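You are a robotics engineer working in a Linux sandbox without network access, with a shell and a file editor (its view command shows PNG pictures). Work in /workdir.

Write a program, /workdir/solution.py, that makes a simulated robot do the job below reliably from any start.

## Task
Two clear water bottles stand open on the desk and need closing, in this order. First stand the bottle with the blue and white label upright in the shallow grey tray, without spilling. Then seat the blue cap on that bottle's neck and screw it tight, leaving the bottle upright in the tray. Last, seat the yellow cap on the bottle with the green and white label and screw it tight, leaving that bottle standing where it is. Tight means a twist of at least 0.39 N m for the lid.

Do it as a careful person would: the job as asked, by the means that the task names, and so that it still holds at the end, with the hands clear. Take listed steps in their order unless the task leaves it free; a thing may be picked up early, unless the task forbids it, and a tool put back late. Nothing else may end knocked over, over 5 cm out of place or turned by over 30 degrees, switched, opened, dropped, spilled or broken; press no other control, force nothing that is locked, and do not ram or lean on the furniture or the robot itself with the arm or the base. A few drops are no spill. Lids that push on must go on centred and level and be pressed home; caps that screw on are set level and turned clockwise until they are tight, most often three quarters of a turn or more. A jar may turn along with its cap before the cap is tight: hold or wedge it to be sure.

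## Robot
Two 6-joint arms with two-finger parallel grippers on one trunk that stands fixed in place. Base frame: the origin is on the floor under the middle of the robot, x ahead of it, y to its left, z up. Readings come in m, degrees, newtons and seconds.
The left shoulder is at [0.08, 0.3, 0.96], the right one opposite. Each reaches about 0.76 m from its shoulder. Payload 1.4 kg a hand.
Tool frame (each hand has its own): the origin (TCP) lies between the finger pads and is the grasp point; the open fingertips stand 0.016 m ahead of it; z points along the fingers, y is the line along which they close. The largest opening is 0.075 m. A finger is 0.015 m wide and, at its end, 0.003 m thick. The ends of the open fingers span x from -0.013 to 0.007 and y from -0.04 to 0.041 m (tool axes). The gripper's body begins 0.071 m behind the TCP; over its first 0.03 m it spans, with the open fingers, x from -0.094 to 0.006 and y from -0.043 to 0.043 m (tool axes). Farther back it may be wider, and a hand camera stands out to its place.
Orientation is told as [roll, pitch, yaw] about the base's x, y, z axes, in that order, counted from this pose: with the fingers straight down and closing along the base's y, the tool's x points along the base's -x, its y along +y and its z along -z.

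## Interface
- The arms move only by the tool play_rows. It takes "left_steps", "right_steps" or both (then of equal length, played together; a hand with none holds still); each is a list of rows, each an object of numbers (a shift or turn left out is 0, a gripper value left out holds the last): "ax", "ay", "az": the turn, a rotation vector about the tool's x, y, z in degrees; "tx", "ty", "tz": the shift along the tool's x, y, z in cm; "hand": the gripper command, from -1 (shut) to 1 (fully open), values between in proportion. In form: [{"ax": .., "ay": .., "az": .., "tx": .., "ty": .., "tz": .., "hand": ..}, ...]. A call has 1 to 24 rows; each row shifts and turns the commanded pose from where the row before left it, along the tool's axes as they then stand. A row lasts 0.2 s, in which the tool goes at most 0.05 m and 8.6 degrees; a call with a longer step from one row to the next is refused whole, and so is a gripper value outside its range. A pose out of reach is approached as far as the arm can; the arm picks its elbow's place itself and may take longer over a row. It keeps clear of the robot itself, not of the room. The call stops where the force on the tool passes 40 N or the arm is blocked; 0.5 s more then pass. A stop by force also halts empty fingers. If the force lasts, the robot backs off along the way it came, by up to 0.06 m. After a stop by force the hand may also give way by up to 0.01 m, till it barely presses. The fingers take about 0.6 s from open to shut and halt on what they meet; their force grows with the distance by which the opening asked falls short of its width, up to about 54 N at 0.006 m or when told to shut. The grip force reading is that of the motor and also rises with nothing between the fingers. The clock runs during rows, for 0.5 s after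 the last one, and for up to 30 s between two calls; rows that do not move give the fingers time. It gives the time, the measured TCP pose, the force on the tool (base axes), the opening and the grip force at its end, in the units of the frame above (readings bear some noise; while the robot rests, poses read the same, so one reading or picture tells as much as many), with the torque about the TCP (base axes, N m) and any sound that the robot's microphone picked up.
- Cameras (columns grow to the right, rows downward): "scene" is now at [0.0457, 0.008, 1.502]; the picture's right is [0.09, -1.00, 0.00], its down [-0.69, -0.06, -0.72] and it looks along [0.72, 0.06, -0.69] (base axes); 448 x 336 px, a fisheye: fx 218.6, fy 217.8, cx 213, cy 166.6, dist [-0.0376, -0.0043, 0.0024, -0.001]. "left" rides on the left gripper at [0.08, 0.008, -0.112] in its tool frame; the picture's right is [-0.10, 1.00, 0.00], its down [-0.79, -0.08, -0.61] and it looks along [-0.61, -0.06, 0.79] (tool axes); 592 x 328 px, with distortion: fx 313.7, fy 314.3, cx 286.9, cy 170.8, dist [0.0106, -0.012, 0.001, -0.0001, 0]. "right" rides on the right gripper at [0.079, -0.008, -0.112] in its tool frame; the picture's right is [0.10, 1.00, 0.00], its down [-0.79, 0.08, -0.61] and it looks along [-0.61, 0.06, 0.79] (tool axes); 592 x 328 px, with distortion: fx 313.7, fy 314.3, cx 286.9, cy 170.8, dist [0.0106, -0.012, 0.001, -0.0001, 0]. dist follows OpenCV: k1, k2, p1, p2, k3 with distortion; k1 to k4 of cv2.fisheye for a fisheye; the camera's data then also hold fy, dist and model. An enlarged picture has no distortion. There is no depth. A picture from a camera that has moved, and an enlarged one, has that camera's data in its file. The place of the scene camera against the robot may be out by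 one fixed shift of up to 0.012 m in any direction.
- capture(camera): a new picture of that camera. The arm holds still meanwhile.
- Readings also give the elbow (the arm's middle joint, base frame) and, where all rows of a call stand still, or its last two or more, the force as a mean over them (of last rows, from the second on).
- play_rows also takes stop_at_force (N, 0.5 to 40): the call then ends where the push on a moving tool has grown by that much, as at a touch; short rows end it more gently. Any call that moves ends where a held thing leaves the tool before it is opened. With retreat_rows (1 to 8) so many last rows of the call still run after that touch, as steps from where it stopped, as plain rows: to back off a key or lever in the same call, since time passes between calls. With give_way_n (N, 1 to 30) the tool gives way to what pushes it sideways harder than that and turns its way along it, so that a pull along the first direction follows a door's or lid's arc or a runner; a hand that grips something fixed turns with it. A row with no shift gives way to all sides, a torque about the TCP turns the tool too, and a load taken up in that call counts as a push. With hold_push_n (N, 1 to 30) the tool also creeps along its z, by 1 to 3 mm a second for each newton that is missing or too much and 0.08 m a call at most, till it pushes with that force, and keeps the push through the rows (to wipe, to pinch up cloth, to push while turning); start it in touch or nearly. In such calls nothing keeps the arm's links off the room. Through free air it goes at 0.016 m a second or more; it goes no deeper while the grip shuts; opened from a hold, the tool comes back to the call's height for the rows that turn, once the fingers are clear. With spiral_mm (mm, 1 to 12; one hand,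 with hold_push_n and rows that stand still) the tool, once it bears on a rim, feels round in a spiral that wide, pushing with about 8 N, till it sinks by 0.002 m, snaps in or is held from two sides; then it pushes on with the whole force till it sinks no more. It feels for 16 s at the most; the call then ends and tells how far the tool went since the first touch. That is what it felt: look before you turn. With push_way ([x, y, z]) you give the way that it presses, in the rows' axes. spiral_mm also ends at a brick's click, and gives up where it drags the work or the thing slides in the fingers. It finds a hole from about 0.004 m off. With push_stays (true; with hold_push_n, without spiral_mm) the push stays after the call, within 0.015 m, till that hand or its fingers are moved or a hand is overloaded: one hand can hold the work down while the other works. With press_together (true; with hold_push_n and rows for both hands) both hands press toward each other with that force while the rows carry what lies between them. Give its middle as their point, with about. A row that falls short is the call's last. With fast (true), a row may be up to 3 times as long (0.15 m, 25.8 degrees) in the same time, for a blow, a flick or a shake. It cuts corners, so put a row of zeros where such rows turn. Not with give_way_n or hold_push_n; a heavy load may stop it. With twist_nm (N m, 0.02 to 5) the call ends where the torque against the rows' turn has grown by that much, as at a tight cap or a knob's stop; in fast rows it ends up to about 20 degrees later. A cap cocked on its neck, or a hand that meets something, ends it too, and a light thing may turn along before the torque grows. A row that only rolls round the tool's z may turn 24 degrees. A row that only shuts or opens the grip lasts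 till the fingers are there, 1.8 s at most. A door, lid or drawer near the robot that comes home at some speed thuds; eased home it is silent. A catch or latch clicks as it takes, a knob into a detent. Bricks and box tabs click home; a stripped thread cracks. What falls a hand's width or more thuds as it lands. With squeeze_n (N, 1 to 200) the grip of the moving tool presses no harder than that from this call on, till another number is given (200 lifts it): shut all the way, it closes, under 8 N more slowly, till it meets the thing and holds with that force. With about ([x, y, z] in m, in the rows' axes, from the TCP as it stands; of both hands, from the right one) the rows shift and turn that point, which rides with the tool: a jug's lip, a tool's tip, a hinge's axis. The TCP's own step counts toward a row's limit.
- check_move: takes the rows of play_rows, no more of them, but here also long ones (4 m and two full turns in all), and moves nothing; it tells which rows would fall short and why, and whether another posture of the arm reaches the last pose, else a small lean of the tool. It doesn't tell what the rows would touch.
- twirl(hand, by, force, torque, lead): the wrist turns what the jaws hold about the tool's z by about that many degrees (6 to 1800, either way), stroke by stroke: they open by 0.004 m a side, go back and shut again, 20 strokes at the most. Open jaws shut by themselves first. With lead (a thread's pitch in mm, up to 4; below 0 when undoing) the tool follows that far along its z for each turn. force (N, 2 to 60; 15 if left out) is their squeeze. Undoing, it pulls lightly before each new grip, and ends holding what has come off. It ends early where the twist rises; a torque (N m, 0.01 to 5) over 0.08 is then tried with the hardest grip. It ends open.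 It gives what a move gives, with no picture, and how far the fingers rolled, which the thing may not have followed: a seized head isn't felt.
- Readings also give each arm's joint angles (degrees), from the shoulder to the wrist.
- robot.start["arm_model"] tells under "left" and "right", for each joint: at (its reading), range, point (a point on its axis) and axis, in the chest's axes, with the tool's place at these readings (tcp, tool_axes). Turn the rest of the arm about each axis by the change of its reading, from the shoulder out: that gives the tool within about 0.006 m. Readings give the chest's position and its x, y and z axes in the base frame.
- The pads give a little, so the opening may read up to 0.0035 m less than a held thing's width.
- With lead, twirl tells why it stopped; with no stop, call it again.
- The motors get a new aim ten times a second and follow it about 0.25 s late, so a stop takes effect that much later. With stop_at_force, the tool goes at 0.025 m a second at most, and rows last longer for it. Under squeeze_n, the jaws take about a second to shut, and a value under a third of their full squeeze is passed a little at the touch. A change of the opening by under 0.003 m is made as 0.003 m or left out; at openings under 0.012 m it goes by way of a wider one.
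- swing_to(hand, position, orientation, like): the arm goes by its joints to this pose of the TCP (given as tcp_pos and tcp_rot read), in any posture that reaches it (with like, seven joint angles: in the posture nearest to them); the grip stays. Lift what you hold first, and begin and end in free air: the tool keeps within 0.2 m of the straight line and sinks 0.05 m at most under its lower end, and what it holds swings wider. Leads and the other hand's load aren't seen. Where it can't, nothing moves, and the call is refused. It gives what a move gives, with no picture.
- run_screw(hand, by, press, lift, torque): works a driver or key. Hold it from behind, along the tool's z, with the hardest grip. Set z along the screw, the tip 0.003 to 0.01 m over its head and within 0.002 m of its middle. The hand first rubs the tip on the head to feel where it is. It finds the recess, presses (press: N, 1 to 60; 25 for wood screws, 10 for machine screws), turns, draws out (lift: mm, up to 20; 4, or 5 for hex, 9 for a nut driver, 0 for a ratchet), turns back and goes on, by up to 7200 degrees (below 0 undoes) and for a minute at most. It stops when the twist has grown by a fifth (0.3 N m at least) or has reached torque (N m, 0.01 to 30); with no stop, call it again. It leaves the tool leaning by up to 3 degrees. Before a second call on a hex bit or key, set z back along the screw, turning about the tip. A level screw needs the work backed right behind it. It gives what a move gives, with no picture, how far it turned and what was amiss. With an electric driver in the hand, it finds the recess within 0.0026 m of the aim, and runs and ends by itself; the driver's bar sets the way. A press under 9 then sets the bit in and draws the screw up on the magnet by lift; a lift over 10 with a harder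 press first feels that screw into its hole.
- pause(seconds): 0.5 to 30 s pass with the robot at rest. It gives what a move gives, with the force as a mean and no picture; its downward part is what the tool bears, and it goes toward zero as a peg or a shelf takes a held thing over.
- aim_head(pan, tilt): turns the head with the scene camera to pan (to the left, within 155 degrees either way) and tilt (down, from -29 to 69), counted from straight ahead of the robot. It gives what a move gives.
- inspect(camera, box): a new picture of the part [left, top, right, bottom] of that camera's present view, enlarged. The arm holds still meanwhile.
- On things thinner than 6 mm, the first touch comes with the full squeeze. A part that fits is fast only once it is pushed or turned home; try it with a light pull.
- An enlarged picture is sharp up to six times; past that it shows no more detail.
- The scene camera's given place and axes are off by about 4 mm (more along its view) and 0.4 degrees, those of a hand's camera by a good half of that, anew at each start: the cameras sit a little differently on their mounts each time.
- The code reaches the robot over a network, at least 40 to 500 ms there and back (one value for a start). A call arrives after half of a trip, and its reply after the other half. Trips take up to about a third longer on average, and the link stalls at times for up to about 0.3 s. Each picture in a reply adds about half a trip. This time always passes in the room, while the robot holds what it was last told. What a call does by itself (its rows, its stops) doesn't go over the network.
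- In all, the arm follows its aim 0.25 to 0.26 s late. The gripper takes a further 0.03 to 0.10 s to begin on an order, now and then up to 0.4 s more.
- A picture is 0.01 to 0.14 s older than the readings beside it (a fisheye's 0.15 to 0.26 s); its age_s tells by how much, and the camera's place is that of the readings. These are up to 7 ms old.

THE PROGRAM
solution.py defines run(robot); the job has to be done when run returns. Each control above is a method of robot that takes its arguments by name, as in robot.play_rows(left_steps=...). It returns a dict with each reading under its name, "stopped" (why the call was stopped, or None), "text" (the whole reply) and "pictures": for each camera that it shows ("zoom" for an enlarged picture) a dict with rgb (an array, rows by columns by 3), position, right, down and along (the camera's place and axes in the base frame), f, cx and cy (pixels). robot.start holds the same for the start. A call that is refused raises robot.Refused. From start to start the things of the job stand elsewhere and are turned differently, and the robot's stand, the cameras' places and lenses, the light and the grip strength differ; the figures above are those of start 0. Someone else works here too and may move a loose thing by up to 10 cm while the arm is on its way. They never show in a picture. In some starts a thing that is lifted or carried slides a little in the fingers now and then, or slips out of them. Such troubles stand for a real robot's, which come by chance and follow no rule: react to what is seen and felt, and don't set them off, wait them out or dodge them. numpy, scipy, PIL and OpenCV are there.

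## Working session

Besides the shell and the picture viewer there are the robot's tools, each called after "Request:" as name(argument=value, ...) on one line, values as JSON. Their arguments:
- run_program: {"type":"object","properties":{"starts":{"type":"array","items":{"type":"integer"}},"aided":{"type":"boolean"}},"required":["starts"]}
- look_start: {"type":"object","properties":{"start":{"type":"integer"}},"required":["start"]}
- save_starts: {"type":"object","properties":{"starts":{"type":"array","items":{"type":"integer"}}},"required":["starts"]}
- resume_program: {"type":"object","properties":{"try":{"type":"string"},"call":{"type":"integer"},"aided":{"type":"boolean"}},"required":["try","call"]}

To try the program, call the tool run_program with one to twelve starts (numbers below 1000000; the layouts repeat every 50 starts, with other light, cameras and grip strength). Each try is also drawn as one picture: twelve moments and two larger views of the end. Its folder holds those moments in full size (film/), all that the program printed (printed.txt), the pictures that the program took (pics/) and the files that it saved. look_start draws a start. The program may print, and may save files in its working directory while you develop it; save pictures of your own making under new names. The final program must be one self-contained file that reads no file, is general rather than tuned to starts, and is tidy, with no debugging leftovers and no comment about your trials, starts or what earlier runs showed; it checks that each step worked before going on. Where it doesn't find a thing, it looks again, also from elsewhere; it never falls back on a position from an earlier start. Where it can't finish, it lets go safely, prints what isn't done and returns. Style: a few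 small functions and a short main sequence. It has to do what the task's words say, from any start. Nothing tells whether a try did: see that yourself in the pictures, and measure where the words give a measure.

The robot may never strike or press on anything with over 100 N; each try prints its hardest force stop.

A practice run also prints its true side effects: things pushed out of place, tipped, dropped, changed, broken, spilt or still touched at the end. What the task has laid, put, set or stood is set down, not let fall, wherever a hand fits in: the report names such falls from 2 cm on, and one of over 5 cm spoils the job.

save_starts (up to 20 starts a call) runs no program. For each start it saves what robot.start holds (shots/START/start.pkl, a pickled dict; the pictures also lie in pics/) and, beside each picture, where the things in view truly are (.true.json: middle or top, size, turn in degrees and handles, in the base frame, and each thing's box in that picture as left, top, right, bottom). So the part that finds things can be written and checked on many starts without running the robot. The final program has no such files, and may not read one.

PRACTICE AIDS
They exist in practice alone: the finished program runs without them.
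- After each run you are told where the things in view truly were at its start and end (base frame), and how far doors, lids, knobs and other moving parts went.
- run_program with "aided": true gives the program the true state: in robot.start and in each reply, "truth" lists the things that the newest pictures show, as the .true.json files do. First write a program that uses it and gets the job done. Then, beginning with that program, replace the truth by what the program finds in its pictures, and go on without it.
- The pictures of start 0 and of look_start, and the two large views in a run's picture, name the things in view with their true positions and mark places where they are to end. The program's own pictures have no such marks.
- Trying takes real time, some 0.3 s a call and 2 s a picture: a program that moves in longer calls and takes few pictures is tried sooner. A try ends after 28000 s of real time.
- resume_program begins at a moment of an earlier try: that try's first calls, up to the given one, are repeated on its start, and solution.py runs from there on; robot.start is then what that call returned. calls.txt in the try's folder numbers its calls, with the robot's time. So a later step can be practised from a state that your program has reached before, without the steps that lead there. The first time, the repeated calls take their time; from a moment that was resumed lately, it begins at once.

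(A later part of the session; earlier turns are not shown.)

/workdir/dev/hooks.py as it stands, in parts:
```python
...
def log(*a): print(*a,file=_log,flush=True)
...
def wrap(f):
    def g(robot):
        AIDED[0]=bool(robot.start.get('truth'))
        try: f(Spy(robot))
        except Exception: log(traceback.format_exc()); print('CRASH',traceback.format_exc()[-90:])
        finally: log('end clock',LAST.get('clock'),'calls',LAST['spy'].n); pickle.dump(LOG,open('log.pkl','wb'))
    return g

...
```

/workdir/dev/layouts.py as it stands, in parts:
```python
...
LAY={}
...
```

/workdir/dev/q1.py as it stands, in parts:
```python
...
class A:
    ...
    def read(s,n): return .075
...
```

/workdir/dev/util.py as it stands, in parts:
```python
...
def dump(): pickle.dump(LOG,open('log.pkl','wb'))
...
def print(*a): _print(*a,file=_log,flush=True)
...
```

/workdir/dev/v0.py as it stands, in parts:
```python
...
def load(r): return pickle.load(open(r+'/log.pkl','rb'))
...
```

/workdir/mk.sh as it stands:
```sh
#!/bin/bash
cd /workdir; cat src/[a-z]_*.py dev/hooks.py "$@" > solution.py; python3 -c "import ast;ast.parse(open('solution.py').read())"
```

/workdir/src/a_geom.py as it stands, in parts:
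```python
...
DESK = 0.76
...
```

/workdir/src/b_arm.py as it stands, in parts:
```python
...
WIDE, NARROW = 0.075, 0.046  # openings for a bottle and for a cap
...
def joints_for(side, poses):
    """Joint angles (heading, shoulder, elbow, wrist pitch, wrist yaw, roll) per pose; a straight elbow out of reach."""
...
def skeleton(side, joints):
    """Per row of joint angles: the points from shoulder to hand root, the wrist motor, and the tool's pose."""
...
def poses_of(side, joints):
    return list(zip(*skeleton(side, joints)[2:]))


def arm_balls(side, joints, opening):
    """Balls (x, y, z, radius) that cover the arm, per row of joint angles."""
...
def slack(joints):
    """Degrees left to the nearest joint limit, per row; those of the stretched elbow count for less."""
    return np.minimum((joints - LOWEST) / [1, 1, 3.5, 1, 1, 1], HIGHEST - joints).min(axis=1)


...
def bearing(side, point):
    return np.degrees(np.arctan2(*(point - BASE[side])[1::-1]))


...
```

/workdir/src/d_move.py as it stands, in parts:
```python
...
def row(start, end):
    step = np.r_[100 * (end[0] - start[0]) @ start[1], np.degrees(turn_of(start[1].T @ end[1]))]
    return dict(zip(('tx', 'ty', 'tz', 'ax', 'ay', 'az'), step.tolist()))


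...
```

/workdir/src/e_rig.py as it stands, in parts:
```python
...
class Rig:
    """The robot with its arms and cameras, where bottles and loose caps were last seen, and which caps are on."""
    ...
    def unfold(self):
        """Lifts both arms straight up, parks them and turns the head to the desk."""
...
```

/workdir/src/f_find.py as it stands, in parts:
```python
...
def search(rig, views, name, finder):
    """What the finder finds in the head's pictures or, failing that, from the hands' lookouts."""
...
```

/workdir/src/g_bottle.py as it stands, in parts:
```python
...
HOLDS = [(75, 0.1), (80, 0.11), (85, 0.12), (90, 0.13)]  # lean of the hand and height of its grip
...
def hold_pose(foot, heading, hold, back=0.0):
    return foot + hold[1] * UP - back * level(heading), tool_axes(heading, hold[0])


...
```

```bash
cd /workdir; cat src/h_cap.py src/i_close.py src/j_main.py dev/hooks.py dev/s11.py dev/x4.py dev/q1.py
```

```text
# ---------------------------------------------------------------- handling a cap

LEAN = 35  # of the hand that screws
ABOVE = 0.06


def cap_pose(centre, heading, lean, back=0.0):
    """The pose with the fingertips on the desk round a cap, drawn back along the fingers."""
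    axes = tool_axes(heading, lean)
    return centre + 0.011 * (UP - np.sin(np.radians(lean)) * level(heading)) - back * axes[:, 2], axes


def plan_pick(arm, centre, leans):
    """Merit, heading and lean of the roomiest way to take a cap."""
    obstacles, ahead = arm.rig.obstacles(arm.side), bearing(arm.side, centre)
    return max((merit(arm.side, [cap_pose(centre, ahead + off, lean, back) for back in (0, ABOVE / 2, ABOVE)],
                      NARROW, obstacles) - 1e-4 * abs(off), ahead + off, lean)
               for lean in leans for off in range(-120, 121, 5))


def holds_cap(arm):
    return abs(arm.read('gripper_width') - 2 * CAP_R) < 0.003


def check_cap_held(arm, tone):
    if not holds_cap(arm):
        raise Trouble(f'the {tone} cap is not in the {arm.side} hand')


def come_to_cap(arm, tone, centre, heading, lean):
    """Brings the open fingers round a cap, guided by the hand's camera."""
    far, near = (cap_pose(centre, heading, lean, back) for back in (ABOVE, 0.025))
    arm.grip(NARROW)
    arm.home_in('cap', tone, centre, far, near, 0.8)
    arm.reach(cap_pose(centre + 0.005 * UP, heading, lean))


def take_cap(arm, tone, centre, plan):
    """Picks a cap off the desk; gives its middle in the tool frame."""
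    score, heading, lean = plan
    log('pick plan', arm.side, round(score, 4), round(heading - bearing(arm.side, centre)), lean)
    if score < TIGHTEST:
        raise Trouble(f'there is no room to take the {tone} cap')
    come_to_cap(arm, tone, centre, heading, lean)
    grasp = cap_pose(centre, heading, lean)
    arm.land()
    log('  touch', mm(arm.pose[0] - grasp[0]), mm(arm.aim[0] - arm.pose[0]))
    held = arm.in_hand(arm.see('cap', tone, centre, 0, 0.01)[0])
    if np.linalg.norm(held - (centre - grasp[0]) @ grasp[1]) > 0.007:
        raise Trouble(f'the {arm.side} hand missed the {tone} cap')
    arm.grip(0, squeeze_n=200)
    check_cap_held(arm, tone)
    arm.cap_from = tone, centre, lean
    arm.go(cap_pose(centre, heading, lean, ABOVE), 0.008)
    check_cap_held(arm, tone)
    return held


def put_cap(arm, tone, centre, lean):
    """Lays the cap that was taken with this lean down on the desk."""
    _, heading, _ = plan_pick(arm, centre, [lean])
    above = cap_pose(centre, heading, lean, ABOVE)
    arm.travel(arm.joints_at([above])[0])
    arm.reach(cap_pose(centre, heading, lean, 0.02), 0.002)
    arm.land()
    log('  put', mm(arm.pose[0] - cap_pose(centre, heading, lean)[0]))
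    arm.grip(NARROW + 0.01)
    arm.cap_from, arm.rig.caps[tone] = None, centre
    arm.go(above)


def free_spots(rig):
    """Places for a cap on the strip of desk between the two bottles."""
    first, second = rig.feet.values()
    spots = [first + t * (second - first) + [ahead, 0, CAP_H / 2] for t in np.linspace(0.2, 0.8, 7) for ahead in (0, 0.05)]
    return [spot for spot in spots if min(np.linalg.norm(spot - first), np.linalg.norm(spot - second)) > 0.09]


def fetch_cap(driver, tone, views):
    """Takes a cap with the lean for screwing; where there is no room for that, it is first moved into the open."""
    rig = driver.rig
    centre = rig.caps.pop(tone) if tone in rig.caps else search(rig, views, f'{tone} cap', partial(find_cap, tone))
    direct = plan_pick(driver, centre, [LEAN])[0]
    if direct < 0.012:
        plan, side = max((plan_pick(arm, centre, range(-30, 41, 10)), arm.side) for arm in rig.arms.values())
        if plan[0] > direct + 0.005:
            arm, lean = rig.arms[side], plan[2]
            spot = max(free_spots(rig), default=centre,
                       key=lambda spot: plan_pick(arm, spot, [lean])[0] + plan_pick(driver, spot, [LEAN])[0])
            take_cap(arm, tone, centre, plan)
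            put_cap(arm, tone, spot, lean)
            arm.park()
            centre = rig.caps.pop(tone)
    return take_cap(driver, tone, centre, plan_pick(driver, centre, [LEAN]))


# ---------------------------------------------------------------- closing a bottle

STROKE, TWIST = 50, 0.6  # degrees, N m
ON_RIM, DOWN, SHUT = 0.0205, 0.0165, 0.012  # the cap's middle over the ring's: on the rim, at most seated and shut
USUAL_HOLD = np.array([0.001, 0.0, 0.013])


def over_neck(ring, held, heading, rise):
    axes = tool_axes(heading, LEAN)
    return ring + rise * UP - axes @ held, axes


def plan_closing(driver, label):
    """The heading at which the driving hand begins its strokes, and the other hand's heading and hold."""
    rig, holder = driver.rig, OTHER[driver.side]
    foot, plans = rig.feet[label], []
    holds = sorted(((score, heading, hold) for hold in HOLDS
                    for score, heading in hold_options(holder, foot, hold, rig.obstacles(holder, but=label))))
    for score, heading, hold in holds[-30:]:
        holding = arm_balls(holder, joints_for(holder, [hold_pose(foot, heading, hold)]), WIDE)[0]
        for off in range(-50, 51, 10):
            start = bearing(driver.side, foot) + off + STROKE / 2
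            poses = [over_neck(foot + RING_Z * UP, USUAL_HOLD, start - part * STROKE, rise)
                     for part in (0, 0.5, 1) for rise in (0, 0.05)]
            turning = merit(driver.side, poses, NARROW, np.vstack(rig.bottles(label) + [holding])) - 1e-4 * abs(off)
            plans.append((min(score, turning) + 0.2 * (score + turning), start, heading, hold))
    log('close plan', round(max(plans)[0], 4), round(max(plans)[1] - bearing(driver.side, foot) - STROKE / 2), round(max(plans)[2] - bearing(holder, foot)), max(plans)[3])
    if max(plans)[0] < TIGHTEST:
        raise Trouble(f'there is no room to close the {label} bottle')
    return max(plans)[1:]


def beside_neck(ring, held, heading):
    """A pose near the neck from which the held cap does not hide it."""
    return shifted(over_neck(ring, held, heading, 0.05), 0.05 * level(heading + 90) - 0.03 * level(heading))


def line_up(arm, tone, ring, held, heading):
    """Brings the cap over the neck, guided by the hand's camera; gives its middle in the tool frame."""
    check_cap_held(arm, tone)
    arm.home_in('ring', tone, ring, beside_neck(ring, held, heading), over_neck(ring, held, heading, 0.037), 0.25)
    check_cap_held(arm, tone)
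    return arm.in_hand(arm.see('cap', tone, arm.point(held), 0, 0.01, 10)[0])


def ring_from_cap(arm, tone, held):
    """The way from the held cap to the ring, taken to be equally far ahead, and the line of sight to the ring."""
    check_cap_held(arm, tone)
    place = arm.point(held)
    view = arm.rig.look(arm.side, place - 0.01 * UP, 0.036)
    cap, up, quality = fit(view, partial(cap_shape, tone), place, view.box(place, 0, 0.008) * [[0], [1], [0.35]], 10, FINE)
    box = view.facing(cap[None], UP)[0] * [[0], [0.008], [0.012]]
    ring, _, edges = fit(view, partial(ring_shape, tone), cap - 0.0185 * UP, box, 3, FINE)
    log(f'  gap [{LAST["spy"].n}] left/down', mm([(cap - ring) @ view.facing(cap[None], UP)[0][1] * -1, (cap - ring)[2]]), 'cap', mm(cap - place), np.degrees(up[:2]).round(1), quality.round(2), edges.round(2), 'z', mm(place[2]), 'miss', mm(arm.aim[0] - arm.pose[0]))
    if min(quality.mean(), edges.mean()) < 0.2:
        raise Trouble(f'the {tone} cap is not over the neck')
    return ring - cap, unit(ring - view.position)


def rub(arm):
    """Bears down a little more and goes round in shrinking circles."""
    pose = shifted(arm.aim, -0.003 * UP)
    arm.play(arm.joints_at([shifted(pose, 0.005 * min(8 * t, 1 - t) * level(1080 * t)) for t in np.linspace(0, 1, 46)]))


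def stroke(arm, centre, home):
    """Turns the cap clockwise about its middle, which ends over `home`; says whether it came tight."""
    drift = (home - centre) * [1, 1, 0] - 0.002 * UP
    way = [shifted(swung(arm.aim, centre, -t * STROKE), t * drift) for t in np.linspace(0, 1, 14)[1:]]
    return arm.play(arm.joints_at(way), twist_nm=TWIST)


def catches(arm, tone, held):
    """Gives the cap a first turn and a light pull; says whether it stays down."""
    centre, height = arm.point(held), arm.pose[0][2]
    arm.go(shifted(arm.pose, -0.006 * UP), 0.002)
    stroke(arm, centre, centre)
    arm.shift((height + 0.016 - arm.aim[0][2]) * UP, 0.004)
    log('  pulled', mm(arm.pose[0][2] - height))
    if -ring_from_cap(arm, tone, held)[0][2] > DOWN:
        return False
    arm.shift(-0.018 * UP, 0.004)
    return True


def seat(arm, tone, ring, held, heading):
    """Sets the cap down and rubs it round until it drops onto the neck; gives its middle once the thread holds it.

    One camera tells distance poorly, but a cap that rests on the rim is at a known height over the ring,
    which fixes the ring on its line of sight.
    """
    aim, rim = ring.copy(), 0.0
    for _ in range(9):
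        arm.reach(over_neck(aim, held, heading, ON_RIM + 0.008), 0.0015)
        arm.go(over_neck(aim, held, heading, ON_RIM + 0.002), 0.002)
        arm.land()
        rim = max(rim, arm.point(held)[2]); log('  landed', mm(arm.point(held)[2]), mm(arm.aim[0] - arm.pose[0]))
        rub(arm)
        way, sight = ring_from_cap(arm, tone, held); peek(arm.rig, 'sweep', ring, [], heading)
        centre = arm.point(held)
        if -way[2] < DOWN and np.linalg.norm(way[:2]) < 0.003 and catches(arm, tone, held):
            return centre
        arm.shift((rim + 0.008 - centre[2] + arm.pose[0][2] - arm.aim[0][2]) * UP, 0.004)
        aim = aim + way - sight * (way[2] + ON_RIM) / sight[2]
        aim[2] = rim - ON_RIM
    raise Trouble(f'the {tone} cap does not go onto the neck')


def regrip(arm, tone, centre, heading):
    """Lets go of the cap, swings back to the heading and takes it again; gives its middle, also in the tool frame."""
    arm.grip(NARROW + 0.006)
    grasp = cap_pose(centre - 0.003 * UP, heading, LEAN)
    angle = np.degrees(turn_of(arm.aim[1] @ grasp[1].T)[2])
    arm.play(arm.joints_at([swung(grasp, centre, t * angle) for t in np.linspace(1, 0, 8)]))
    centre, _ = arm.see('cap', tone, centre, 0.003, 0.01)
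    arm.reach(cap_pose(centre - 0.003 * UP, heading, LEAN), 0.0015)
    held = arm.in_hand(centre) * [1, 0, 1]
    arm.grip(0, squeeze_n=200)
    check_cap_held(arm, tone)
    return centre, held


def screw_tight(arm, tone, home, heading):
    """Turns the cap stroke by stroke until the twist stops two strokes running; says whether it is right down."""
    peek(arm.rig, 'seated', arm.pose[0], arm.rig.arms.values(), heading)
    centre, was_tight = home, False
    for _ in range(14):
        centre, held = regrip(arm, tone, centre, heading); before = arm.pose[1]
        tight = stroke(arm, centre, home)
        log('  stroke', round(-np.degrees(turn_of(arm.pose[1] @ before.T)[2])), tight, arm.read('gripper_width')); peek(arm.rig, 'turned', home, arm.rig.arms.values(), heading)
        if tight and was_tight:
            return -ring_from_cap(arm, tone, held)[0][2] < SHUT
        was_tight = tight
    raise Trouble(f'the {tone} cap does not come tight')


def close_bottle(label, rig):
    """Seats a bottle's cap, unless it sits there already, and screws it tight while the other hand holds the bottle."""
    tone, views = CAP_OF[label], survey(rig)
    leftmost = max(rig.feet, key=lambda name: rig.feet[name][1])
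    driver = rig.arms['left' if label == leftmost else 'right']
    holder = rig.arms[OTHER[driver.side]]
    ring = rig.feet[label] + (RING_Z + (TRAY_FLOOR if label == 'blue' else 0)) * UP
    start, heading, hold = plan_closing(driver, label)
    if label in rig.capped:
        grip_bottle(holder, label, heading, hold)
        centre = ring + SHUT * UP
        come_to_cap(driver, tone, centre, start, LEAN)
    else:
        held = fetch_cap(driver, tone, views)
        driver.travel(driver.joints_at([beside_neck(ring, held, start)])[0])
        grip_bottle(holder, label, heading, hold)
        centre = seat(driver, tone, ring, line_up(driver, tone, ring, held, start), start)
        rig.capped.add(label)
        driver.cap_from = None
    return screw_tight(driver, tone, centre, start)


# ---------------------------------------------------------------- the job

def clear_hand(arm):
    """Lays down or lets go of what the hand holds, and parks the arm."""
    if arm.cap_from is not None and holds_cap(arm):
        put_cap(arm, *arm.cap_from)
    elif at_bottle(arm):
        release_bottle(arm)
    elif np.abs(arm.target[1:4] - PARK[1:4]).max() > 1:
        arm.grip(NARROW + 0.006)
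        arm.shift(-0.04 * arm.aim[1][:, 2])
    arm.cap_from = None
    arm.park()
    return True


def attempt(rig, action, tries):
    """Does an action until it reports success, and says whether it did."""
    for _ in range(tries):
        try:
            if action():
                return True
        except (Trouble, rig.robot.Refused) as trouble:
            print('trouble:', trouble); log('TROUBLE', trouble)
    return False


def with_clear_hands(rig, step):
    """Does a step and, however it goes, clears both hands after it."""
    try:
        return step(rig)
    finally:
        for arm in sorted(rig.arms.values(), key=at_bottle):
            attempt(rig, partial(clear_hand, arm), 3)


def run(robot):
    rig = Rig(robot)
    steps = [('get a clear view of the desk', Rig.unfold),
             ('stand the blue bottle in the tray', stand_in_tray),
             ('close the blue bottle', partial(close_bottle, 'blue')),
             ('close the green bottle', partial(close_bottle, 'green'))]
    while steps and attempt(rig, partial(with_clear_hands, rig, steps[0][1]), 7):
        steps.pop(0)
    print('not done: ' + '; '.join(name for name, _ in steps) if steps else 'all done'); peek(rig, 'end', rig.feet.get('green', UP) + RING_Z * UP)


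# ================= practice logging (not part of the program)
import pickle,sys,traceback
_log=open('log.txt','w'); LOG=[]; TAG=['']; LAST={}
np.set_printoptions(precision=4,suppress=True,linewidth=220)
def log(*a): print(*a,file=_log,flush=True)
def mm(v): return np.round(1000*np.asarray(v,float),1)
class Spy:
    def __init__(s,robot): s._r=robot; s.start=robot.start; s.Refused=robot.Refused; s.n=0; LAST['reply']=robot.start; LAST['spy']=s
    def __getattr__(s,name):
        f=getattr(s._r,name)
        def call(**k):
            r=f(**k); s.n+=1; LAST['clock']=r.get('clock',LAST.get('clock'))
            if 'left_tcp_pos' in r: LAST['reply']=r
            if r.get('pictures'):
                fr=sys._getframe(1); names=[]
                while fr and len(names)<4: names.append(fr.f_code.co_name); fr=fr.f_back
                LAST['truth']=r.get('truth')
                for key,pic in r['pictures'].items():
                    LOG.append(dict(tag=TAG[0] or '/'.join(n for n in names[::-1] if n not in('look','<listcomp>','run','_run')),n=s.n,cam=k.get('camera'),pic=pic,truth=r.get('truth'),read={a:b for a,b in LAST['reply'].items() if a not in('pictures','truth','text')}))
            else:
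                extra=[l for l in r.get('text','').split('\n') if not l.startswith(('clock','left_','right_','chest','head')) and 'joints allow' not in l]
                if extra: log(f'  [{s.n}]',name,' | '.join(extra)[:330])
            return r
        return call
def true(name,p):
    ts=[t for t in (LAST.get('truth') or []) if t['name']==name and 'centre' in t]
    return min(ts,key=lambda t:np.linalg.norm(np.array(t['centre'])-p)) if ts else dict(centre=[np.nan]*3,tilt=-1,yaw=0,foot_top_z=[0,0])
def wrap(f):
    def g(robot):
        AIDED[0]=bool(robot.start.get('truth'))
        try: f(Spy(robot))
        except Exception: log(traceback.format_exc()); print('CRASH',traceback.format_exc()[-90:])
        finally: log('end clock',LAST.get('clock'),'calls',LAST['spy'].n); pickle.dump(LOG,open('log.pkl','wb'))
    return g

def peek(g,tag,place,arms=(),heading=0):
    if not AIDED[0]: return
    if tag!='sweep' or not LAST.get('truth') or np.isnan(true('lid',place)['centre'][0]): TAG[0]='peek '+tag; g.look('scene',place,.06); TAG[0]=''
    b=true('water bottle',place); c=true('lid',place); bc=np.array(b['centre']); cc=np.array(c['centre']); d=cc-bc
    log(f'  PEEK {tag} [{LAST["spy"].n}] bottle',mm(bc),'tilt',b['tilt'],'yaw',b['yaw'],'| cap along/left/rise',mm([d@level(heading),d@level(heading+90),d[2]-.095]),'tilt',c['tilt'],'rel',(c['yaw']-b['yaw'])%360,*[f'| {a.side[0]} miss {mm(a.aim[0]-a.pose[0])}' for a in arms])
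def peek2(g,look=False):
    if not AIDED[0]: return
    if look: TAG[0]='peek'; g.look('scene',np.array([.48,-.08,.85]),.25); TAG[0]=''
    t=true('grey battery tray',np.zeros(3)); b=true('water bottle',np.array([.45,-.25,.86]))
    log('  PEEK bottle-tray',mm(np.array(b['centre'])-t['centre']),'tilt',b['tilt'],b['foot_top_z'])
AIDED=[False]
run=wrap(run)
def rubA(arm,centre): rub(arm)
def rubB(arm,centre):
    pose=shifted(arm.aim,-.003*UP); T=np.linspace(0,1,46)
    arm.play(arm.joints_at([shifted(swung(pose,centre,10*np.sin(2*np.pi*5.5*t)),.005*min(8*t,1-t)*level(1080*t)) for t in T]))
def rubC(arm,centre):
    pose=shifted(arm.aim,-.008*UP); T=np.linspace(0,1,46)
    arm.play(arm.joints_at([shifted(swung(pose,centre,10*np.sin(2*np.pi*5.5*t)),.008*min(8*t,1-t)*level(1080*t)) for t in T]))
def seat(arm,tone,ring,held,heading):
    aim,rim=ring.copy(),0.; good=None; rng=np.random.default_rng(1)
    for ep in range(13):
        var=[rubA,rubB,rubC][ep%3]
        if good is not None:
            if ep%3==1: off=.004*level(rng.uniform(0,360))
            aim=good+off
        res=[]
        for k in range(5):
            arm.reach(over_neck(aim, held, heading, ON_RIM + 0.008), 0.0015)
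            arm.go(over_neck(aim, held, heading, ON_RIM + 0.002), 0.002); arm.land()
            z=arm.point(held)[2]; rim=max(rim,z); var(arm,arm.point(held))
            way,sight=ring_from_cap(arm,tone,held); peek(arm.rig,'sweep',ring,[],heading)
            down=true('lid',ring)['centre'][2]-true('water bottle',ring)['centre'][2]-.095<.0145
            res.append(f'{(way@level(heading+90))*1000:.1f}/{-way[2]*1000:.1f}')
            if down:
                c=arm.point(held); p=arm.aim; arm.play(arm.joints_at([swung(p,c,a) for a in(6,12,18)])); rim=max(rim,c[2]+.007)
            arm.shift(.02*UP,.004)
            if down: good=aim.copy(); good[2]=rim-ON_RIM; break
            aim=aim+way-sight*(way[2]+ON_RIM)/sight[2]; aim[2]=rim-ON_RIM
        log('EPISODE',ep,var.__name__,'ok' if down else 'FAIL',res)
    raise SystemError('end')
def _run(robot):
    rig=Rig(robot); rig.unfold(); close_bottle('green',rig)
run=wrap(_run)
exec(open('/workdir/dev/v0.py').read()); exec(open('/workdir/dev/layouts.py').read())
def log(*a): OUT.append(' '.join(str(x) for x in a))
def mm(v): return np.round(1000*np.asarray(v,float)).astype(int)
class A:
    def __init__(s,rig,side): s.rig,s.side=rig,side; s.joints=PARK*([1]*6 if side=='left' else [-1,1,1,1,-1,-1])
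    def read(s,n): return .075
    def park(s): pass
def take_cap(arm,tone,centre,plan): log('MOVE',arm.side,round(plan[1]-bearing(arm.side,centre)),plan[2])
def put_cap(arm,tone,spot,lean): arm.rig.caps[tone]=spot
for s,l in LAY.items():
    OUT=[]; g=Rig.__new__(Rig); g.arms={k:A(g,k) for k in BASE}; P=lambda k,z=0:np.r_[l[k],DESK+z]
    g.feet={'blue':P('blue'),'green':P('green')}; g.caps={'blue':P('bcap',CAP_H/2),'yellow':P('ycap',CAP_H/2)}
    try: arm,h,hold,way=plan_carry(g,P('tray')); OUT[-1]=OUT[-1][6:]+' last %d'%(np.degrees(np.arctan2(*way[-1][1][1::-1,2]))-bearing(arm.side,P('tray')))
    except Trouble as t: log(t)
    g.feet['blue']=P('tray')
    for label,side in(('blue','right'),('green','left')):
        d=g.arms[side]; st,h,hold=plan_closing(d,label); OUT.pop(); hb=holder_balls(OTHER[side],g.feet[label],h,hold)
        c=cap_in_reach(d,CAP_OF[label],None,hb); p=plan_pick(d,c,[LEAN],[hb]); log(label[0],round(p[0],3),round(p[1]-bearing(side,c)),'(%.3f)'%plan_pick(d,c,[LEAN])[0])
    print(s,' | '.join(OUT))
```

```bash
cd /workdir; ls runs | tail -5; cat runs/033_start1/log.txt | cut -c1-330 | head -40; cat dev/v0.py; cat dev/ed.py; cat dev/layouts.py | head -c 2500
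```

```text
030_start0
031_start0
032_start0
033_start1
033_start9
mount [ 2.1  0.7 -4.6] [0.46]
mount [-1.9 -1.4  0.4] [0.45]
  route left 8 [473.6 473.6 510.5]
  park miss [-0.1  0.4 -0.4  0.3  0.4  0.4]
  route right 8 [492.8 471.3 471.3]
  park miss [ 0.   0.6 -0.2  0.  -0.1 -0.3]
  find blue [492.3 -68.8 849.5] [-0.3 -0.1] [0.42 0.5  0.38 0.71 0.44]
  find cap blue [ 529.  -242.4  766.2] [0.71 0.87 0.62]
  find green [670.8 295.1 849.5] [1.1 1.1] [0.15 0.2  0.11 0.22 0.27]
  find green [396.8  67.2 849.5] [-0.2 -0.5] [0.33 0.37 0.34 0.57 0.29]
  find cap yellow [529.5 226.8 766.2] [0.6  0.71 0.58]
close plan 0.04 0 -20 (85, 0.12)
pick plan left 0.04 0 35
  route left 20 [264.3  83.9  83.9]
  see cap [21] [-3.4  2.8 -0.8] [0.5 1.8] [0.68 0.68 0.47] tool [ 7.1  4.4 70.3] off [0. 0. 0.] [0. 0. 0.]
    reach [-0.1  0.7 -1.1] [-0.   0.2 -0.  -0.1  0.2  0.2] trim [0. 0. 0. 0. 0. 0.]
  see cap [23] [ 0.   1.5 -0.4] [0.4 0.2] [0.75 0.73 0.56] tool [ 2.4  2.4 38.6] off [ 3.  -4.4  0.5] [-1.2 -0.2  0.9]
    reach [ 1.1  2.  -0.5] [ 0.2  0.2 -0.2  0.  -0.   0.3] trim [0. 0. 0. 0. 0. 0.]
    reach [-0.2  1.   0.5] [ 0.1 -0.1  0.1  0.   0.1  0.3] trim [ 0.1  0.1 -0.1  0.  -0.   0.2]
    reach [-3.1  0.6 -1.9] [ 0.  -0.1  0.6 -0.1  0.1 -0.3] trim [ 0.2  0.  -0.1  0.   0.   0.3]
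    reach [-0.2 -0.6  0.2] [-0.1 -0.1  0.1 -0.   0.1 -0.3] trim [ 0.2 -0.   0.3 -0.   0.1  0.2]
  touch [-1.8  1.2 -2.6] [ 1.8 -1.2 -8.4]
  see cap [32] [-0.3 -0.4 -0.5] [ 0.9 -0.1] [0.74 0.61 0.44] tool [-1.4 -1.3 11.9] off [ 2.8 -6.   0.9] [-1.4 -0.4  1. ]
  route left 24 [93.4 46.2 46.2]
  route right 41 [284.4  59.8  59.8]
  [39] play_rows right hand out of reach, approached as far as the arm can: row 9 (row 9: the arm would meet the robot's body; short by 0.008 m and 1.0 degrees)
  see bottle [40] [ 0.3  8.6 18. ] [-2.3 -2.8] [0.75 0.68 0.69 0.25 0.13] tool [ 14.8  64.1 139.6] off [0. 0. 0.] [0. 0. 0.]
    reach [  4.2  66.2 -49.8] [  5.4  19.6 -13.3  -3.5  -3.5   0.1] trim [0. 0. 0. 0. 0. 0.]
    reach [  7.2  53.2 -52.5] [  2.9  17.  -11.6  -1.   -0.4  -0. ] trim [ 2.  2. -2. -2. -2.  0.]
    reach [  7.4  52.9 -52.8] [  2.8  16.9 -11.6  -0.7  -0.3   0.1] trim [ 2.  2. -2. -2. -2.  0.]
    reach [  7.5  52.8 -52.9] [  2.8  16.9 -11.6  -0.7  -0.4   0.1] trim [ 2.   2.  -2.  -2.  -2.   0.1]
  see bottle [46] [2.7 6.3 2.8] [-2.4 -4. ] [0.   0.62 0.12 0.25 0.18] tool [62.6 47.5 97.2] off [  1.2  -6.8 -10.5] [ 0.4  2.6 -1.2]
    reach [  7.6  51.9 -57. ] [  2.6  16.5 -11.9   0.7  -0.2   0. ] trim [ 2.   2.  -2.  -2.  -2.   0.1]
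    reach [  7.9  52.1 -54.3] [  2.6  16.1 -11.9   0.9  -0.2   0.1] trim [ 2.   2.  -2.  -1.6 -2.   0.2]
    reach [  8.6  52.5 -49.4] [  2.5  15.9 -11.9  -0.2  -0.2  -0.2] trim [ 2.   2.  -2.  -1.1 -2.   0.2]
    reach [  8.5  52.7 -49.4] [  2.6  15.9 -11.9  -0.2  -0.2  -0.1] trim [ 2.   2.  -2.  -1.2 -2.   0.1]
  see bottle [52] [-3.1 -2.5 -0.7] [-0.2 -0.1] [0.   0.75 0.12 0.22 0.16] tool [62.7 42.2 89.1] off [  0.2 -10.3  -8.7] [ 0.6  4.8 -2.6]
    reach [ 12.   56.1 -52.3] [  3.1  15.  -13.7   2.3  -1.3  -0.9] trim [ 2.   2.  -2.  -1.3 -2.   0.1]
    reach [ 12.6  55.4 -51.9] [  2.6  15.  -13.4   2.   -0.5  -0.4] trim [ 2.   2.  -2.   0.1 -2.  -0.4]
    reach [ 11.2  56.8 -50.6] [  2.9  14.9 -13.4   1.7  -0.7  -0. ] trim [ 2.   2.  -2.   1.3 -2.  -0.7]
import pickle,glob,sys,time
from functools import partial
from scipy.optimize import minimize
sys.path.insert(0,'/workdir/dev')
for f in sorted(glob.glob('/workdir/src/[a-z]_*.py')): exec(open(f).read())
np.set_printoptions(precision=4,suppress=True,linewidth=200)
def load(r): return pickle.load(open(r+'/log.pkl','rb'))
def tagged(L,t): return [e for e in L if e['tag']==t]
def truefoot(e,k): return np.r_[sorted([t['centre'][:2] for t in e['truth'] if t['name']=='water bottle'],key=lambda p:p[1])[k],DESK]
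def near(e,name,p): return min([t for t in e['truth'] if t['name']==name and 'centre' in t],key=lambda t:np.linalg.norm(np.array(t['centre'])-p))
def readpose(r,h): return np.array(r[h+'_tcp_pos']),Rotation.from_euler('xyz',r[h+'_tcp_rot'],degrees=True).as_matrix()@FINGERS_DOWN
def draw(pic,items,sc=1):
    view=View(pic); im=cv2.resize(pic['rgb'][:,:,::-1],None,fx=sc,fy=sc,interpolation=cv2.INTER_CUBIC)
    for shape,p,up in items:
        s=unit(np.cross(up,view.position-p)); F=np.array([np.cross(s,up),s,up])
        for _,a,b in shape:
            for q in view.pixels(p+(a+b)/2@F): cv2.circle(im,tuple(np.round((q+.5)*sc-.5).astype(int).tolist()),1,(0,0,255),-1)
    return im
def crop(im,c,w,h):
    im=cv2.copyMakeBorder(im,h,h,w,w,0); x,y=np.clip(np.round(c).astype(int),0,[im.shape[1]-2*w,im.shape[0]-2*h]); return im[y+h//2:y+h//2+h,x+w//2:x+w//2+w]
def sheet(ims,cols,out='m.png'):
    h=max(i.shape[0] for i in ims);w=max(i.shape[1] for i in ims)
    W=np.zeros((h*((len(ims)+cols-1)//cols),w*cols,3),np.uint8)
    for k,i in enumerate(ims): W[h*(k//cols):h*(k//cols)+i.shape[0],w*(k%cols):w*(k%cols)+i.shape[1]]=i
    cv2.imwrite('/workdir/'+out,W)
def sub(p,a,b):
    p='/workdir/src/'+p; s=open(p).read(); assert s.count(a)==1,(p,a,s.count(a)); open(p,'w').write(s.replace(a,b))
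def swap(p,a,b,new):
    p='/workdir/src/'+p; s=open(p).read(); i=s.index(a); j=s.index(b,i) if b else len(s); open(p,'w').write(s[:i]+new+s[j:])
import json
LAY={}
for s in range(30):
    b=[];tray=None
    for c in ['scene','left','right']:
        for t in json.load(open(f'/workdir/shots/{s}/pics/000_{c}.true.json'))['things']:
            if t['name']=='water bottle' and t['centre'][:2] not in b: b.append(t['centre'][:2])
            if t['name']=='grey battery tray' and 'top' in t: tray=t['top'][:2]
    b.sort(key=lambda p:p[1])
    LAY[s]=dict(blue=b[0],green=b[1],tray=tray,bcap=[tray[0]+.1,tray[1]-.08],ycap=[tray[0]+.1,tray[1]+.39])
```

```bash
cd /workdir; ls runs/033_start1 runs/033_start1/film | head -30; grep -rh "out of reach\|would meet" runs/0[12]*/log.txt runs/03*/log.txt | cut -c1-260 | sort | uniq -c | sort -rn | head -20; python3 - <<'E'
exec(open('dev/layouts.py').read())
for s,l in LAY.items(): print(s,[np_ for np_ in (l['blue'],l['green'],l['tray'])])
E
```

```text
runs/033_start1:
calls.txt
film
film.png
log.pkl
log.txt
pics
printed.txt
solution.py

runs/033_start1/film:
00_0s.png
01_6s.png
02_18s.png
03_24s.png
04_34s.png
05_44s.png
06_49s.png
07_67s.png
08_72s.png
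09_78s.png
10_91s.png
11_91s.png
      1   [90] play_rows right hand out of reach, approached as far as the arm can: row 8 (row 8: joint 4 at its end (1 is at the shoulder); short by 0.008 m and 0.0 degrees)
      1   [47] play_rows right hand out of reach, approached as far as the arm can: row 5 (row 5: the arm can't take that pose from this posture; short by 0.003 m and 0.0 degrees)
      1   [39] play_rows right hand out of reach, approached as far as the arm can: row 9 (row 9: the arm would meet the robot's body; short by 0.008 m and 1.0 degrees)
      1   [382] play_rows left hand out of reach, approached as far as the arm can: row 4 (row 4: joint 4 at its end (1 is at the shoulder); short by 0.006 m and 1.0 degrees)
      1   [368] play_rows left hand out of reach, approached as far as the arm can: row 7 (row 7: joint 4 at its end (1 is at the shoulder); short by 0.003 m and 1.0 degrees)
      1   [359] play_rows right hand out of reach, approached as far as the arm can: row 9 (row 9: the arm can't take that pose from this posture; short by 0.02 m and 1.0 degrees)
      1   [357] play_rows right hand out of reach, approached as far as the arm can: row 7 (row 7: joint 4 at its end (1 is at the shoulder); short by 0.008 m and 1.0 degrees)
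      1   [280] play_rows right hand out of reach, approached as far as the arm can: row 3 (row 3: joint 4 at its end (1 is at the shoulder); short by 0.005 m and 1.0 degrees)
      1   [225] play_rows left hand out of reach, approached as far as the arm can: row 5 (row 5: joint 4 at its end (1 is at the shoulder); short by 0.004 m and 0.0 degrees)
      1   [221] play_rows left hand out of reach, approached as far as the arm can: row 7 (row 7: joint 4 at its end (1 is at the shoulder); short by 0.016 m and 1.0 degrees)
      1   [194] play_rows left hand out of reach, approached as far as the arm can: row 4 (row 4: joint 4 at its end (1 is at the shoulder); short by 0.008 m and 0.0 degrees)
      1   [192] play_rows left hand out of reach, approached as far as the arm can: row 7 (row 7: joint 4 at its end (1 is at the shoulder); short by 0.015 m and 1.0 degrees)
      1   [176] play_rows right hand out of reach, approached as far as the arm can: row 1 (row 1: the arm can't take that pose from this posture; short by 0.0 m and 3.0 degrees) | stops so far: 1
      1   [157] play_rows right hand out of reach, approached as far as the arm can: row 1 (row 1: the arm can't take that pose from this posture; short by 0.0 m and 4.0 degrees)
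0 [[0.607, 0.088], [0.53, 0.276], [0.53, -0.16]]
1 [[0.494, -0.066], [0.398, 0.071], [0.43, -0.16]]
2 [[0.576, -0.053], [0.523, 0.037], [0.48, -0.21]]
3 [[0.575, 0.022], [0.453, 0.296], [0.48, -0.16]]
4 [[0.633, 0.148], [0.505, 0.327], [0.48, -0.11]]
5 [[0.519, 0.035], [0.422, 0.062], [0.43, -0.16]]
6 [[0.442, -0.001], [0.393, 0.115], [0.38, -0.21]]
7 [[0.505, 0.068], [0.457, 0.325], [0.43, -0.11]]
8 [[0.535, -0.001], [0.428, 0.276], [0.43, -0.11]]
9 [[0.552, 0.018], [0.414, 0.086], [0.38, -0.16]]
10 [[0.528, 0.018], [0.409, 0.076], [0.43, -0.11]]
11 [[0.481, -0.023], [0.433, 0.071], [0.43, -0.11]]
12 [[0.53, 0.104], [0.41, 0.178], [0.43, -0.16]]
13 [[0.512, -0.049], [0.355, 0.204], [0.38, -0.21]]
14 [[0.459, 0.002], [0.377, 0.14], [0.43, -0.11]]
15 [[0.553, 0.033], [0.481, 0.178], [0.48, -0.11]]
16 [[0.469, 0.127], [0.401, 0.251], [0.38, -0.16]]
17 [[0.54, 0.011], [0.512, 0.148], [0.43, -0.16]]
18 [[0.593, 0.069], [0.409, 0.14], [0.43, -0.16]]
19 [[0.551, -0.043], [0.517, 0.146], [0.43, -0.16]]
20 [[0.606, -0.034], [0.5, 0.018], [0.48, -0.21]]
21 [[0.58, 0.105], [0.44, 0.163], [0.48, -0.16]]
22 [[0.593, 0.037], [0.457, 0.13], [0.48, -0.16]]
23 [[0.477, 0.015], [0.449, 0.147], [0.38, -0.11]]
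24 [[0.565, 0.019], [0.401, 0.19], [0.43, -0.16]]
25 [[0.532, -0.059], [0.498, 0.084], [0.43, -0.16]]
26 [[0.539, 0.113], [0.387, 0.245], [0.43, -0.11]]
27 [[0.512, -0.049], [0.482, 0.082], [0.43, -0.16]]
28 [[0.585, 0.027], [0.469, 0.058], [0.48, -0.11]]
29 [[0.555, 0.016], [0.465, 0.113], [0.38, -0.16]]
```

```bash
cd /workdir; cat > dev/x5.py <<'E'
def _run(robot):
    rig=Rig(robot); rig.unfold(); rng=np.random.default_rng(0); out=[]
    for k in range(160):
        arm=rig.arms[('left','right')[k%2]]; sg=1 if arm.side=='left' else -1
        foot=np.array([rng.uniform(.44,.5),-sg*rng.uniform(-.2,.3),DESK]); hd=bearing(arm.side,foot)+rng.uniform(-50,50)
        hold=HOLDS[rng.integers(4)]
        a=hold_pose(foot+[0,0,.03],hd,hold); b=hold_pose(foot+[-.25,0,0],hd,hold)
        J=joints_for(arm.side,[a])[0]
        if slack(J[None])[0]<2: continue
        way=poses_of(arm.side,np.linspace(arm.target,J,6)[1:])+[(a[0]+(b[0]-a[0])*t,a[1]) for t in np.linspace(0,1,20)[1:]]
        rows=[row(p,q) for p,q in zip([arm.command]+way,way)]
        try: r=robot._r.check_move(**{arm.side+'_steps':rows})
        except Exception as e: log('ref',e); continue
        out.append((arm.side,way,r['text'])); log(k,arm.side,r['text'][:400].replace('\n',' | '))
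    pickle.dump(out,open('probe.pkl','wb'))
run=wrap(_run)
E
./mk.sh dev/x5.py
```

```text
(no output)
```

Request:
run_program(starts=[1], aided=true)

```text
start 1: the program ran to its end; ended at 61 s after 166 calls; force stops 0; side effects: none; picture: runs/034_start1/film.png
truly, at the start (base frame, m): water bottle middle [0.494, -0.066, 0.866], turned 19.0 degrees; grey battery tray top [0.43, -0.16, 0.763], turned 0.0 degrees; water bottle middle [0.398, 0.071, 0.866], turned 153.0 degrees; lid middle [0.53, -0.24, 0.766], turned -90.0 degrees; grey battery tray middle [0.43, -0.16, 0.766], turned 0.0 degrees; lid middle [0.53, 0.23, 0.766], turned -90.0 degrees; soldering iron middle [0.711, -0.205, 0.799], turned -90.0 degrees; green practice board middle [0.645, -0.085, 0.774], turned -90.0 degrees; steel board holder middle [0.645, -0.085, 0.767], turned -90.0 degrees; soldering iron rest middle [0.71, -0.19, 0.783], turned -90.0 degrees; transistor bag middle [0.657, 0.5, 0.765]; test button middle [0.676, 0.088, 0.78], slid to -0.0 (shut 0.0, open 0.002); yellow battery tester middle [0.695, 0.105, 0.774], turned -94.0 degrees; experiment board middle [0.75, 0.31, 0.78], turned -87.0 degrees; top desk drawer middle [0.535, -0.569, 0.618], slid to 0.0 (shut 0.0, open 0.36); kitchen scale tare button middle [0.674, -0.575, 0.779], slid to -0.0 (shut 0.0, open 0.002)
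truly, at the end (base frame, m): water bottle middle [0.494, -0.066, 0.866], turned 19.0 degrees; grey battery tray top [0.43, -0.16, 0.763], turned 0.0 degrees; water bottle middle [0.398, 0.071, 0.866], turned 153.0 degrees; grey battery tray middle [0.43, -0.16, 0.766], turned 0.0 degrees; lid middle [0.53, 0.23, 0.766], turned -90.0 degrees
truly, parts that move: test button slides from 0 (shut) to 2 (open) mm: -0 at the start, -0 to -0 on the way, -0 at the end; top desk drawer slides from 0 (shut) to 360 (open) mm: 0 at the start, 0 to 0 on the way, 0 at the end; kitchen scale tare button slides from 0 (shut) to 2 (open) mm: -0 at the start, -0 to -0 on the way, -0 at the end
```

View /workdir/runs/033_start1/film/08_72s.png

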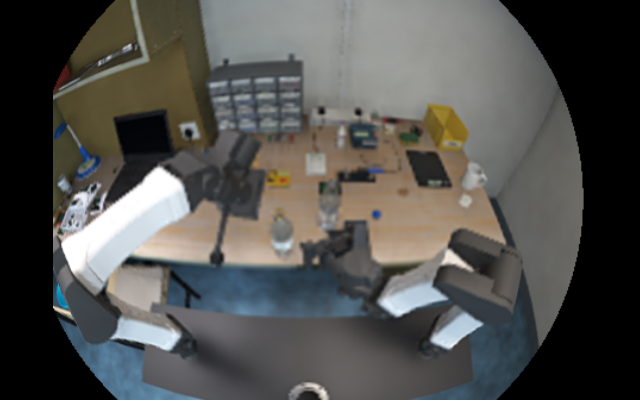

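```bash
cd /workdir; grep -c . runs/034_start1/log.txt; sed -n 7,14p runs/034_start1/log.txt | cut -c1-400; cat > dev/v23.py <<'E'
exec(open('/workdir/dev/v0.py').read())
import re
D=pickle.load(open('runs/034_start1/probe.pkl','rb'))
ok=[];bad=[]
for side,way,text in D:
    m=re.search(r'row (\d+): ([^;)]*)',text)
    if not m: continue
    k=int(m.group(1))-1
    if 'body' in m.group(2) and k>5:
        J=joints_for(side,[way[k-1],way[k]]); B=arm_balls(side,J,WIDE)
        pts=skeleton(side,J)[0]
        b=B[1]; 
        print(side,k,'wrist',pts[2][1].round(3),'root',pts[3][1].round(3),'motor',b[10,:3].round(3),'J',J[1].round(0))
    else: print('  other',k,m.group(2))
E
python3 dev/v23.py | sort | awk 'NR%2==0' | head -80
```

```text
164
0 left left hand would fall short: row 24 (row 24: joint 3 at its end (1 is at the shoulder); short by 0.014 m and 0.0 degrees; no clear posture reaches the last pose from here; it does with the tool turned by [-1.0, 4.0, -14.0] degrees about the base axes)
1 right every row is in reach
2 left left hand would fall short: row 19, 20, 21, 22, 23, 24 (row 19: the arm would meet the robot's body; short by 0.014 m and 0.0 degrees; no clear posture reaches the last pose from here; it does with the tool turned by [-1.0, 30.0, 0.0] degrees about the base axes)
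3 right right hand would fall short: row 17, 18, 19, 20, 21, 22, 23, 24 (row 17: the arm would meet the robot's body; short by 0.016 m and 0.0 degrees; no clear posture reaches the last pose from here)
4 left left hand would fall short: row 18, 19, 20, 21, 22, 23, 24 (row 18: the arm would meet the robot's body; short by 0.005 m and 0.0 degrees; no clear posture reaches the last pose from here; it does with the tool turned by [-6.0, 29.0, 0.0] degrees about the base axes)
5 right right hand would fall short: row 17, 18, 19, 20, 21, 22, 23, 24 (row 17: the arm would meet the robot's body; short by 0.008 m and 0.0 degrees; no clear posture reaches the last pose from here; it does with the tool turned by [5.0, 30.0, 0.0] degrees about the base axes)
6 left left hand would fall short: row 18, 19, 20, 21, 22, 23, 24 (row 18: the arm would meet the robot's body; short by 0.013 m and 0.0 degrees; no clear posture reaches the last pose from here; it does with the tool turned by [17.0, 25.0, 0.0] degrees about the base axes)
8 left left hand would fall short: row 20, 21, 22, 23, 24 (row 20: the arm would meet the robot's body; short by 0.01 m and 0.0 degrees; no clear posture reaches the last pose from here; it does with the tool turned by [13.0, 27.0, 0.0] degrees about the base axes)
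  other 10 joint 4 at its end (1 is at the shoulder
  other 11 joint 3 at its end (1 is at the shoulder
  other 11 joint 4 at its end (1 is at the shoulder
  other 12 joint 3, 4 at its end (1 is at the shoulder
  other 12 joint 4 at its end (1 is at the shoulder
  other 13 joint 4 at its end (1 is at the shoulder
  other 13 joint 4 at its end (1 is at the shoulder
  other 14 joint 3 at its end (1 is at the shoulder
  other 14 joint 4 at its end (1 is at the shoulder
  other 14 joint 4 at its end (1 is at the shoulder
  other 15 joint 3 at its end (1 is at the shoulder
  other 15 joint 3, 4 at its end (1 is at the shoulder
  other 15 joint 4 at its end (1 is at the shoulder
  other 16 joint 3 at its end (1 is at the shoulder
  other 16 joint 4 at its end (1 is at the shoulder
  other 17 joint 3 at its end (1 is at the shoulder
  other 17 joint 4 at its end (1 is at the shoulder
  other 17 joint 4 at its end (1 is at the shoulder
  other 18 joint 3 at its end (1 is at the shoulder
  other 18 joint 4 at its end (1 is at the shoulder
  other 19 joint 3, 4 at its end (1 is at the shoulder
  other 19 joint 4 at its end (1 is at the shoulder
  other 20 joint 3 at its end (1 is at the shoulder
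  other 23 joint 3 at its end (1 is at the shoulder
  other 8 joint 4 at its end (1 is at the shoulder
  other 9 joint 4 at its end (1 is at the shoulder
left 15 wrist [ 0.146 -0.008  0.989] root [ 0.164 -0.072  0.957] motor [ 0.171 -0.097  1.011] J [-74.  32. 122. -38.  54. -21.]
left 16 wrist [ 0.151 -0.099  1.   ] root [ 0.164 -0.156  0.956] motor [ 0.172 -0.191  1.004] J [-77.  44.  95. -13.  65. -34.]
left 16 wrist [0.136 0.142 0.995] root [0.164 0.086 0.956] motor [0.177 0.057 1.007] J [-64.   9. 158. -45.  61. -29.]
left 17 wrist [ 0.109 -0.066  0.942] root [ 0.119 -0.139  0.942] motor [ 0.119 -0.139  1.002] J [-82.  47. 109. -65.  78.  -0.]
left 17 wrist [ 0.152 -0.157  1.01 ] root [ 0.161 -0.205  0.954] motor [ 0.17  -0.249  0.994] J [-79.  55.  73.  11.  70. -47.]
left 17 wrist [0.125 0.025 0.986] root [ 0.139 -0.036  0.947] motor [ 0.147 -0.067  0.998] J [-77.  27. 132. -38.  80. -31.]
left 17 wrist [0.129 0.021 0.968] root [ 0.146 -0.048  0.951] motor [ 0.149 -0.062  1.009] J [-76.  32. 131. -60.  42.  -9.]
left 18 wrist [ 0.114 -0.042  0.941] root [ 0.125 -0.115  0.941] motor [ 0.125 -0.115  1.001] J [-81.  44. 115. -69.  77.  -0.]
left 18 wrist [ 0.13  -0.07   0.978] root [ 0.142 -0.135  0.945] motor [ 0.147 -0.162  0.999] J [-79.  42. 106. -32.  79. -26.]
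left 18 wrist [ 0.133 -0.116  0.966] root [ 0.146 -0.187  0.949] motor [ 0.148 -0.2    1.008] J [-80.  51.  91. -40.  40.  -9.]
left 18 wrist [ 0.144 -0.139  0.986] root [ 0.157 -0.204  0.953] motor [ 0.162 -0.231  1.006] J [-79.  53.  82. -18.  55. -23.]
left 18 wrist [0.113 0.078 0.941] root [0.13  0.006 0.941] motor [0.13  0.006 1.001] J [-77.  32. 146. -88.  42.  -0.]
left 18 wrist [0.119 0.031 0.955] root [ 0.134 -0.041  0.945] motor [ 0.136 -0.049  1.005] J [-78.  33. 134. -70.  49.  -6.]
left 18 wrist [0.138 0.055 0.998] root [ 0.155 -0.001  0.953] motor [ 0.166 -0.036  1.   ] J [-72.  21. 138. -32.  65. -35.]
left 19 wrist [ 0.138 -0.06   0.976] root [ 0.152 -0.128  0.951] motor [ 0.157 -0.147  1.008] J [-78.  41. 109. -40.  40. -13.]
left 19 wrist [0.122 0.018 0.954] root [ 0.138 -0.053  0.944] motor [ 0.14  -0.061  1.003] J [-78.  35. 131. -68.  51.  -6.]
left 19 wrist [0.142 0.167 1.014] root [0.162 0.135 0.951] motor [0.189 0.091 0.982] J [-58.  -1. 161. -11.  72. -58.]
left 21 wrist [0.12  0.123 0.948] root [0.143 0.053 0.941] motor [0.145 0.047 1.   ] J [-71.  27. 156. -87.  27.  -3.]
left 23 wrist [ 0.13  -0.017  0.956] root [ 0.146 -0.088  0.941] motor [ 0.149 -0.099  1.   ] J [-77.  39. 121. -59.  25.  -5.]
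left 23 wrist [ 0.135 -0.008  0.966] root [ 0.152 -0.076  0.945] motor [ 0.156 -0.093  1.002] J [-76.  36. 124. -53.  26.  -7.]
left 23 wrist [0.12  0.187 0.964] root [0.154 0.125 0.945] motor [0.162 0.111 1.003] J [-62.  16. 170. -81.   6.  -2.]
left 23 wrist [0.129 0.092 0.954] root [0.152 0.023 0.941] motor [0.155 0.013 1.   ] J [-72.  27. 148. -76.   1.  -0.]
right 16 wrist [ 0.129 -0.009  1.005] root [0.14  0.037 0.948] motor [0.15  0.082 0.987] J [ 77.  26. 127. -13. -84.  50.]
right 16 wrist [ 0.147 -0.095  1.021] root [ 0.161 -0.063  0.956] motor [ 0.182 -0.014  0.984] J [ 67.  10. 145.  -4. -73.  60.]
right 16 wrist [0.117 0.025 0.944] root [0.129 0.098 0.944] motor [0.129 0.098 1.004] J [ 80.  42. 120. -71. -75.   0.]
right 17 wrist [ 0.121 -0.118  0.967] root [ 0.143 -0.05   0.951] motor [ 0.148 -0.038  1.009] J [ 72.  21. 155. -73. -37.   8.]
right 17 wrist [0.153 0.075 1.015] root [0.163 0.116 0.954] motor [0.175 0.164 0.988] J [ 76.  39. 102.   5. -72.  54.]
right 18 wrist [ 0.113 -0.076  0.941] root [ 0.129 -0.004  0.941] motor [ 0.129 -0.004  1.001] J [ 77.  32. 146. -88. -62.   0.]
right 18 wrist [ 0.148 -0.044  1.01 ] root [ 0.163 -0.     0.953] motor [0.178 0.044 0.99 ] J [ 71.  21. 134. -14. -71.  50.]
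right 18 wrist [0.143 0.125 0.991] root [0.155 0.187 0.953] motor [0.161 0.218 1.004] J [ 79.  50.  87. -16. -60.  28.]
right 19 wrist [ 0.135 -0.033  0.961] root [0.155 0.036 0.948] motor [0.158 0.047 1.007] J [ 74.  32. 134. -65. -21.   4.]
right 19 wrist [0.146 0.121 0.979] root [0.16  0.188 0.951] motor [0.164 0.211 1.007] J [ 78.  51.  88. -27. -47.  17.]
right 20 wrist [0.114 0.084 0.938] root [0.124 0.157 0.938] motor [0.124 0.157 0.998] J [ 82.  50. 103. -63. -56.   0.]
right 21 wrist [ 0.114 -0.123  0.949] root [ 0.135 -0.053  0.941] motor [ 0.137 -0.046  1.   ] J [ 73.  26. 156. -87. -37.   4.]
right 21 wrist [ 0.123 -0.159  0.958] root [ 0.152 -0.093  0.945] motor [ 0.156 -0.083  1.003] J [ 66.  21. 164. -84. -20.   4.]
right 21 wrist [ 0.131 -0.081  0.97 ] root [ 0.153 -0.014  0.948] motor [0.159 0.003 1.005] J [ 72.  24. 146. -62. -31.   9.]
right 21 wrist [0.136 0.073 0.947] root [0.15  0.145 0.941] motor [0.152 0.15  1.   ] J [ 79.  48. 105. -58. -14.   1.]
right 22 wrist [ 0.113 -0.22   0.965] root [ 0.153 -0.16   0.946] motor [ 0.161 -0.148  1.004] J [ 56.  13. 177. -85.  -4.   1.]
right 22 wrist [ 0.132 -0.068  0.945] root [0.153 0.002 0.939] motor [0.155 0.007 0.999] J [ 73.  32. 143. -80.  -1.   0.]
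right 22 wrist [ 0.135 -0.234  0.971] root [ 0.187 -0.188  0.946] motor [ 0.202 -0.174  1.003] J [ 42.   9. 176. -75.  40. -13.]
```

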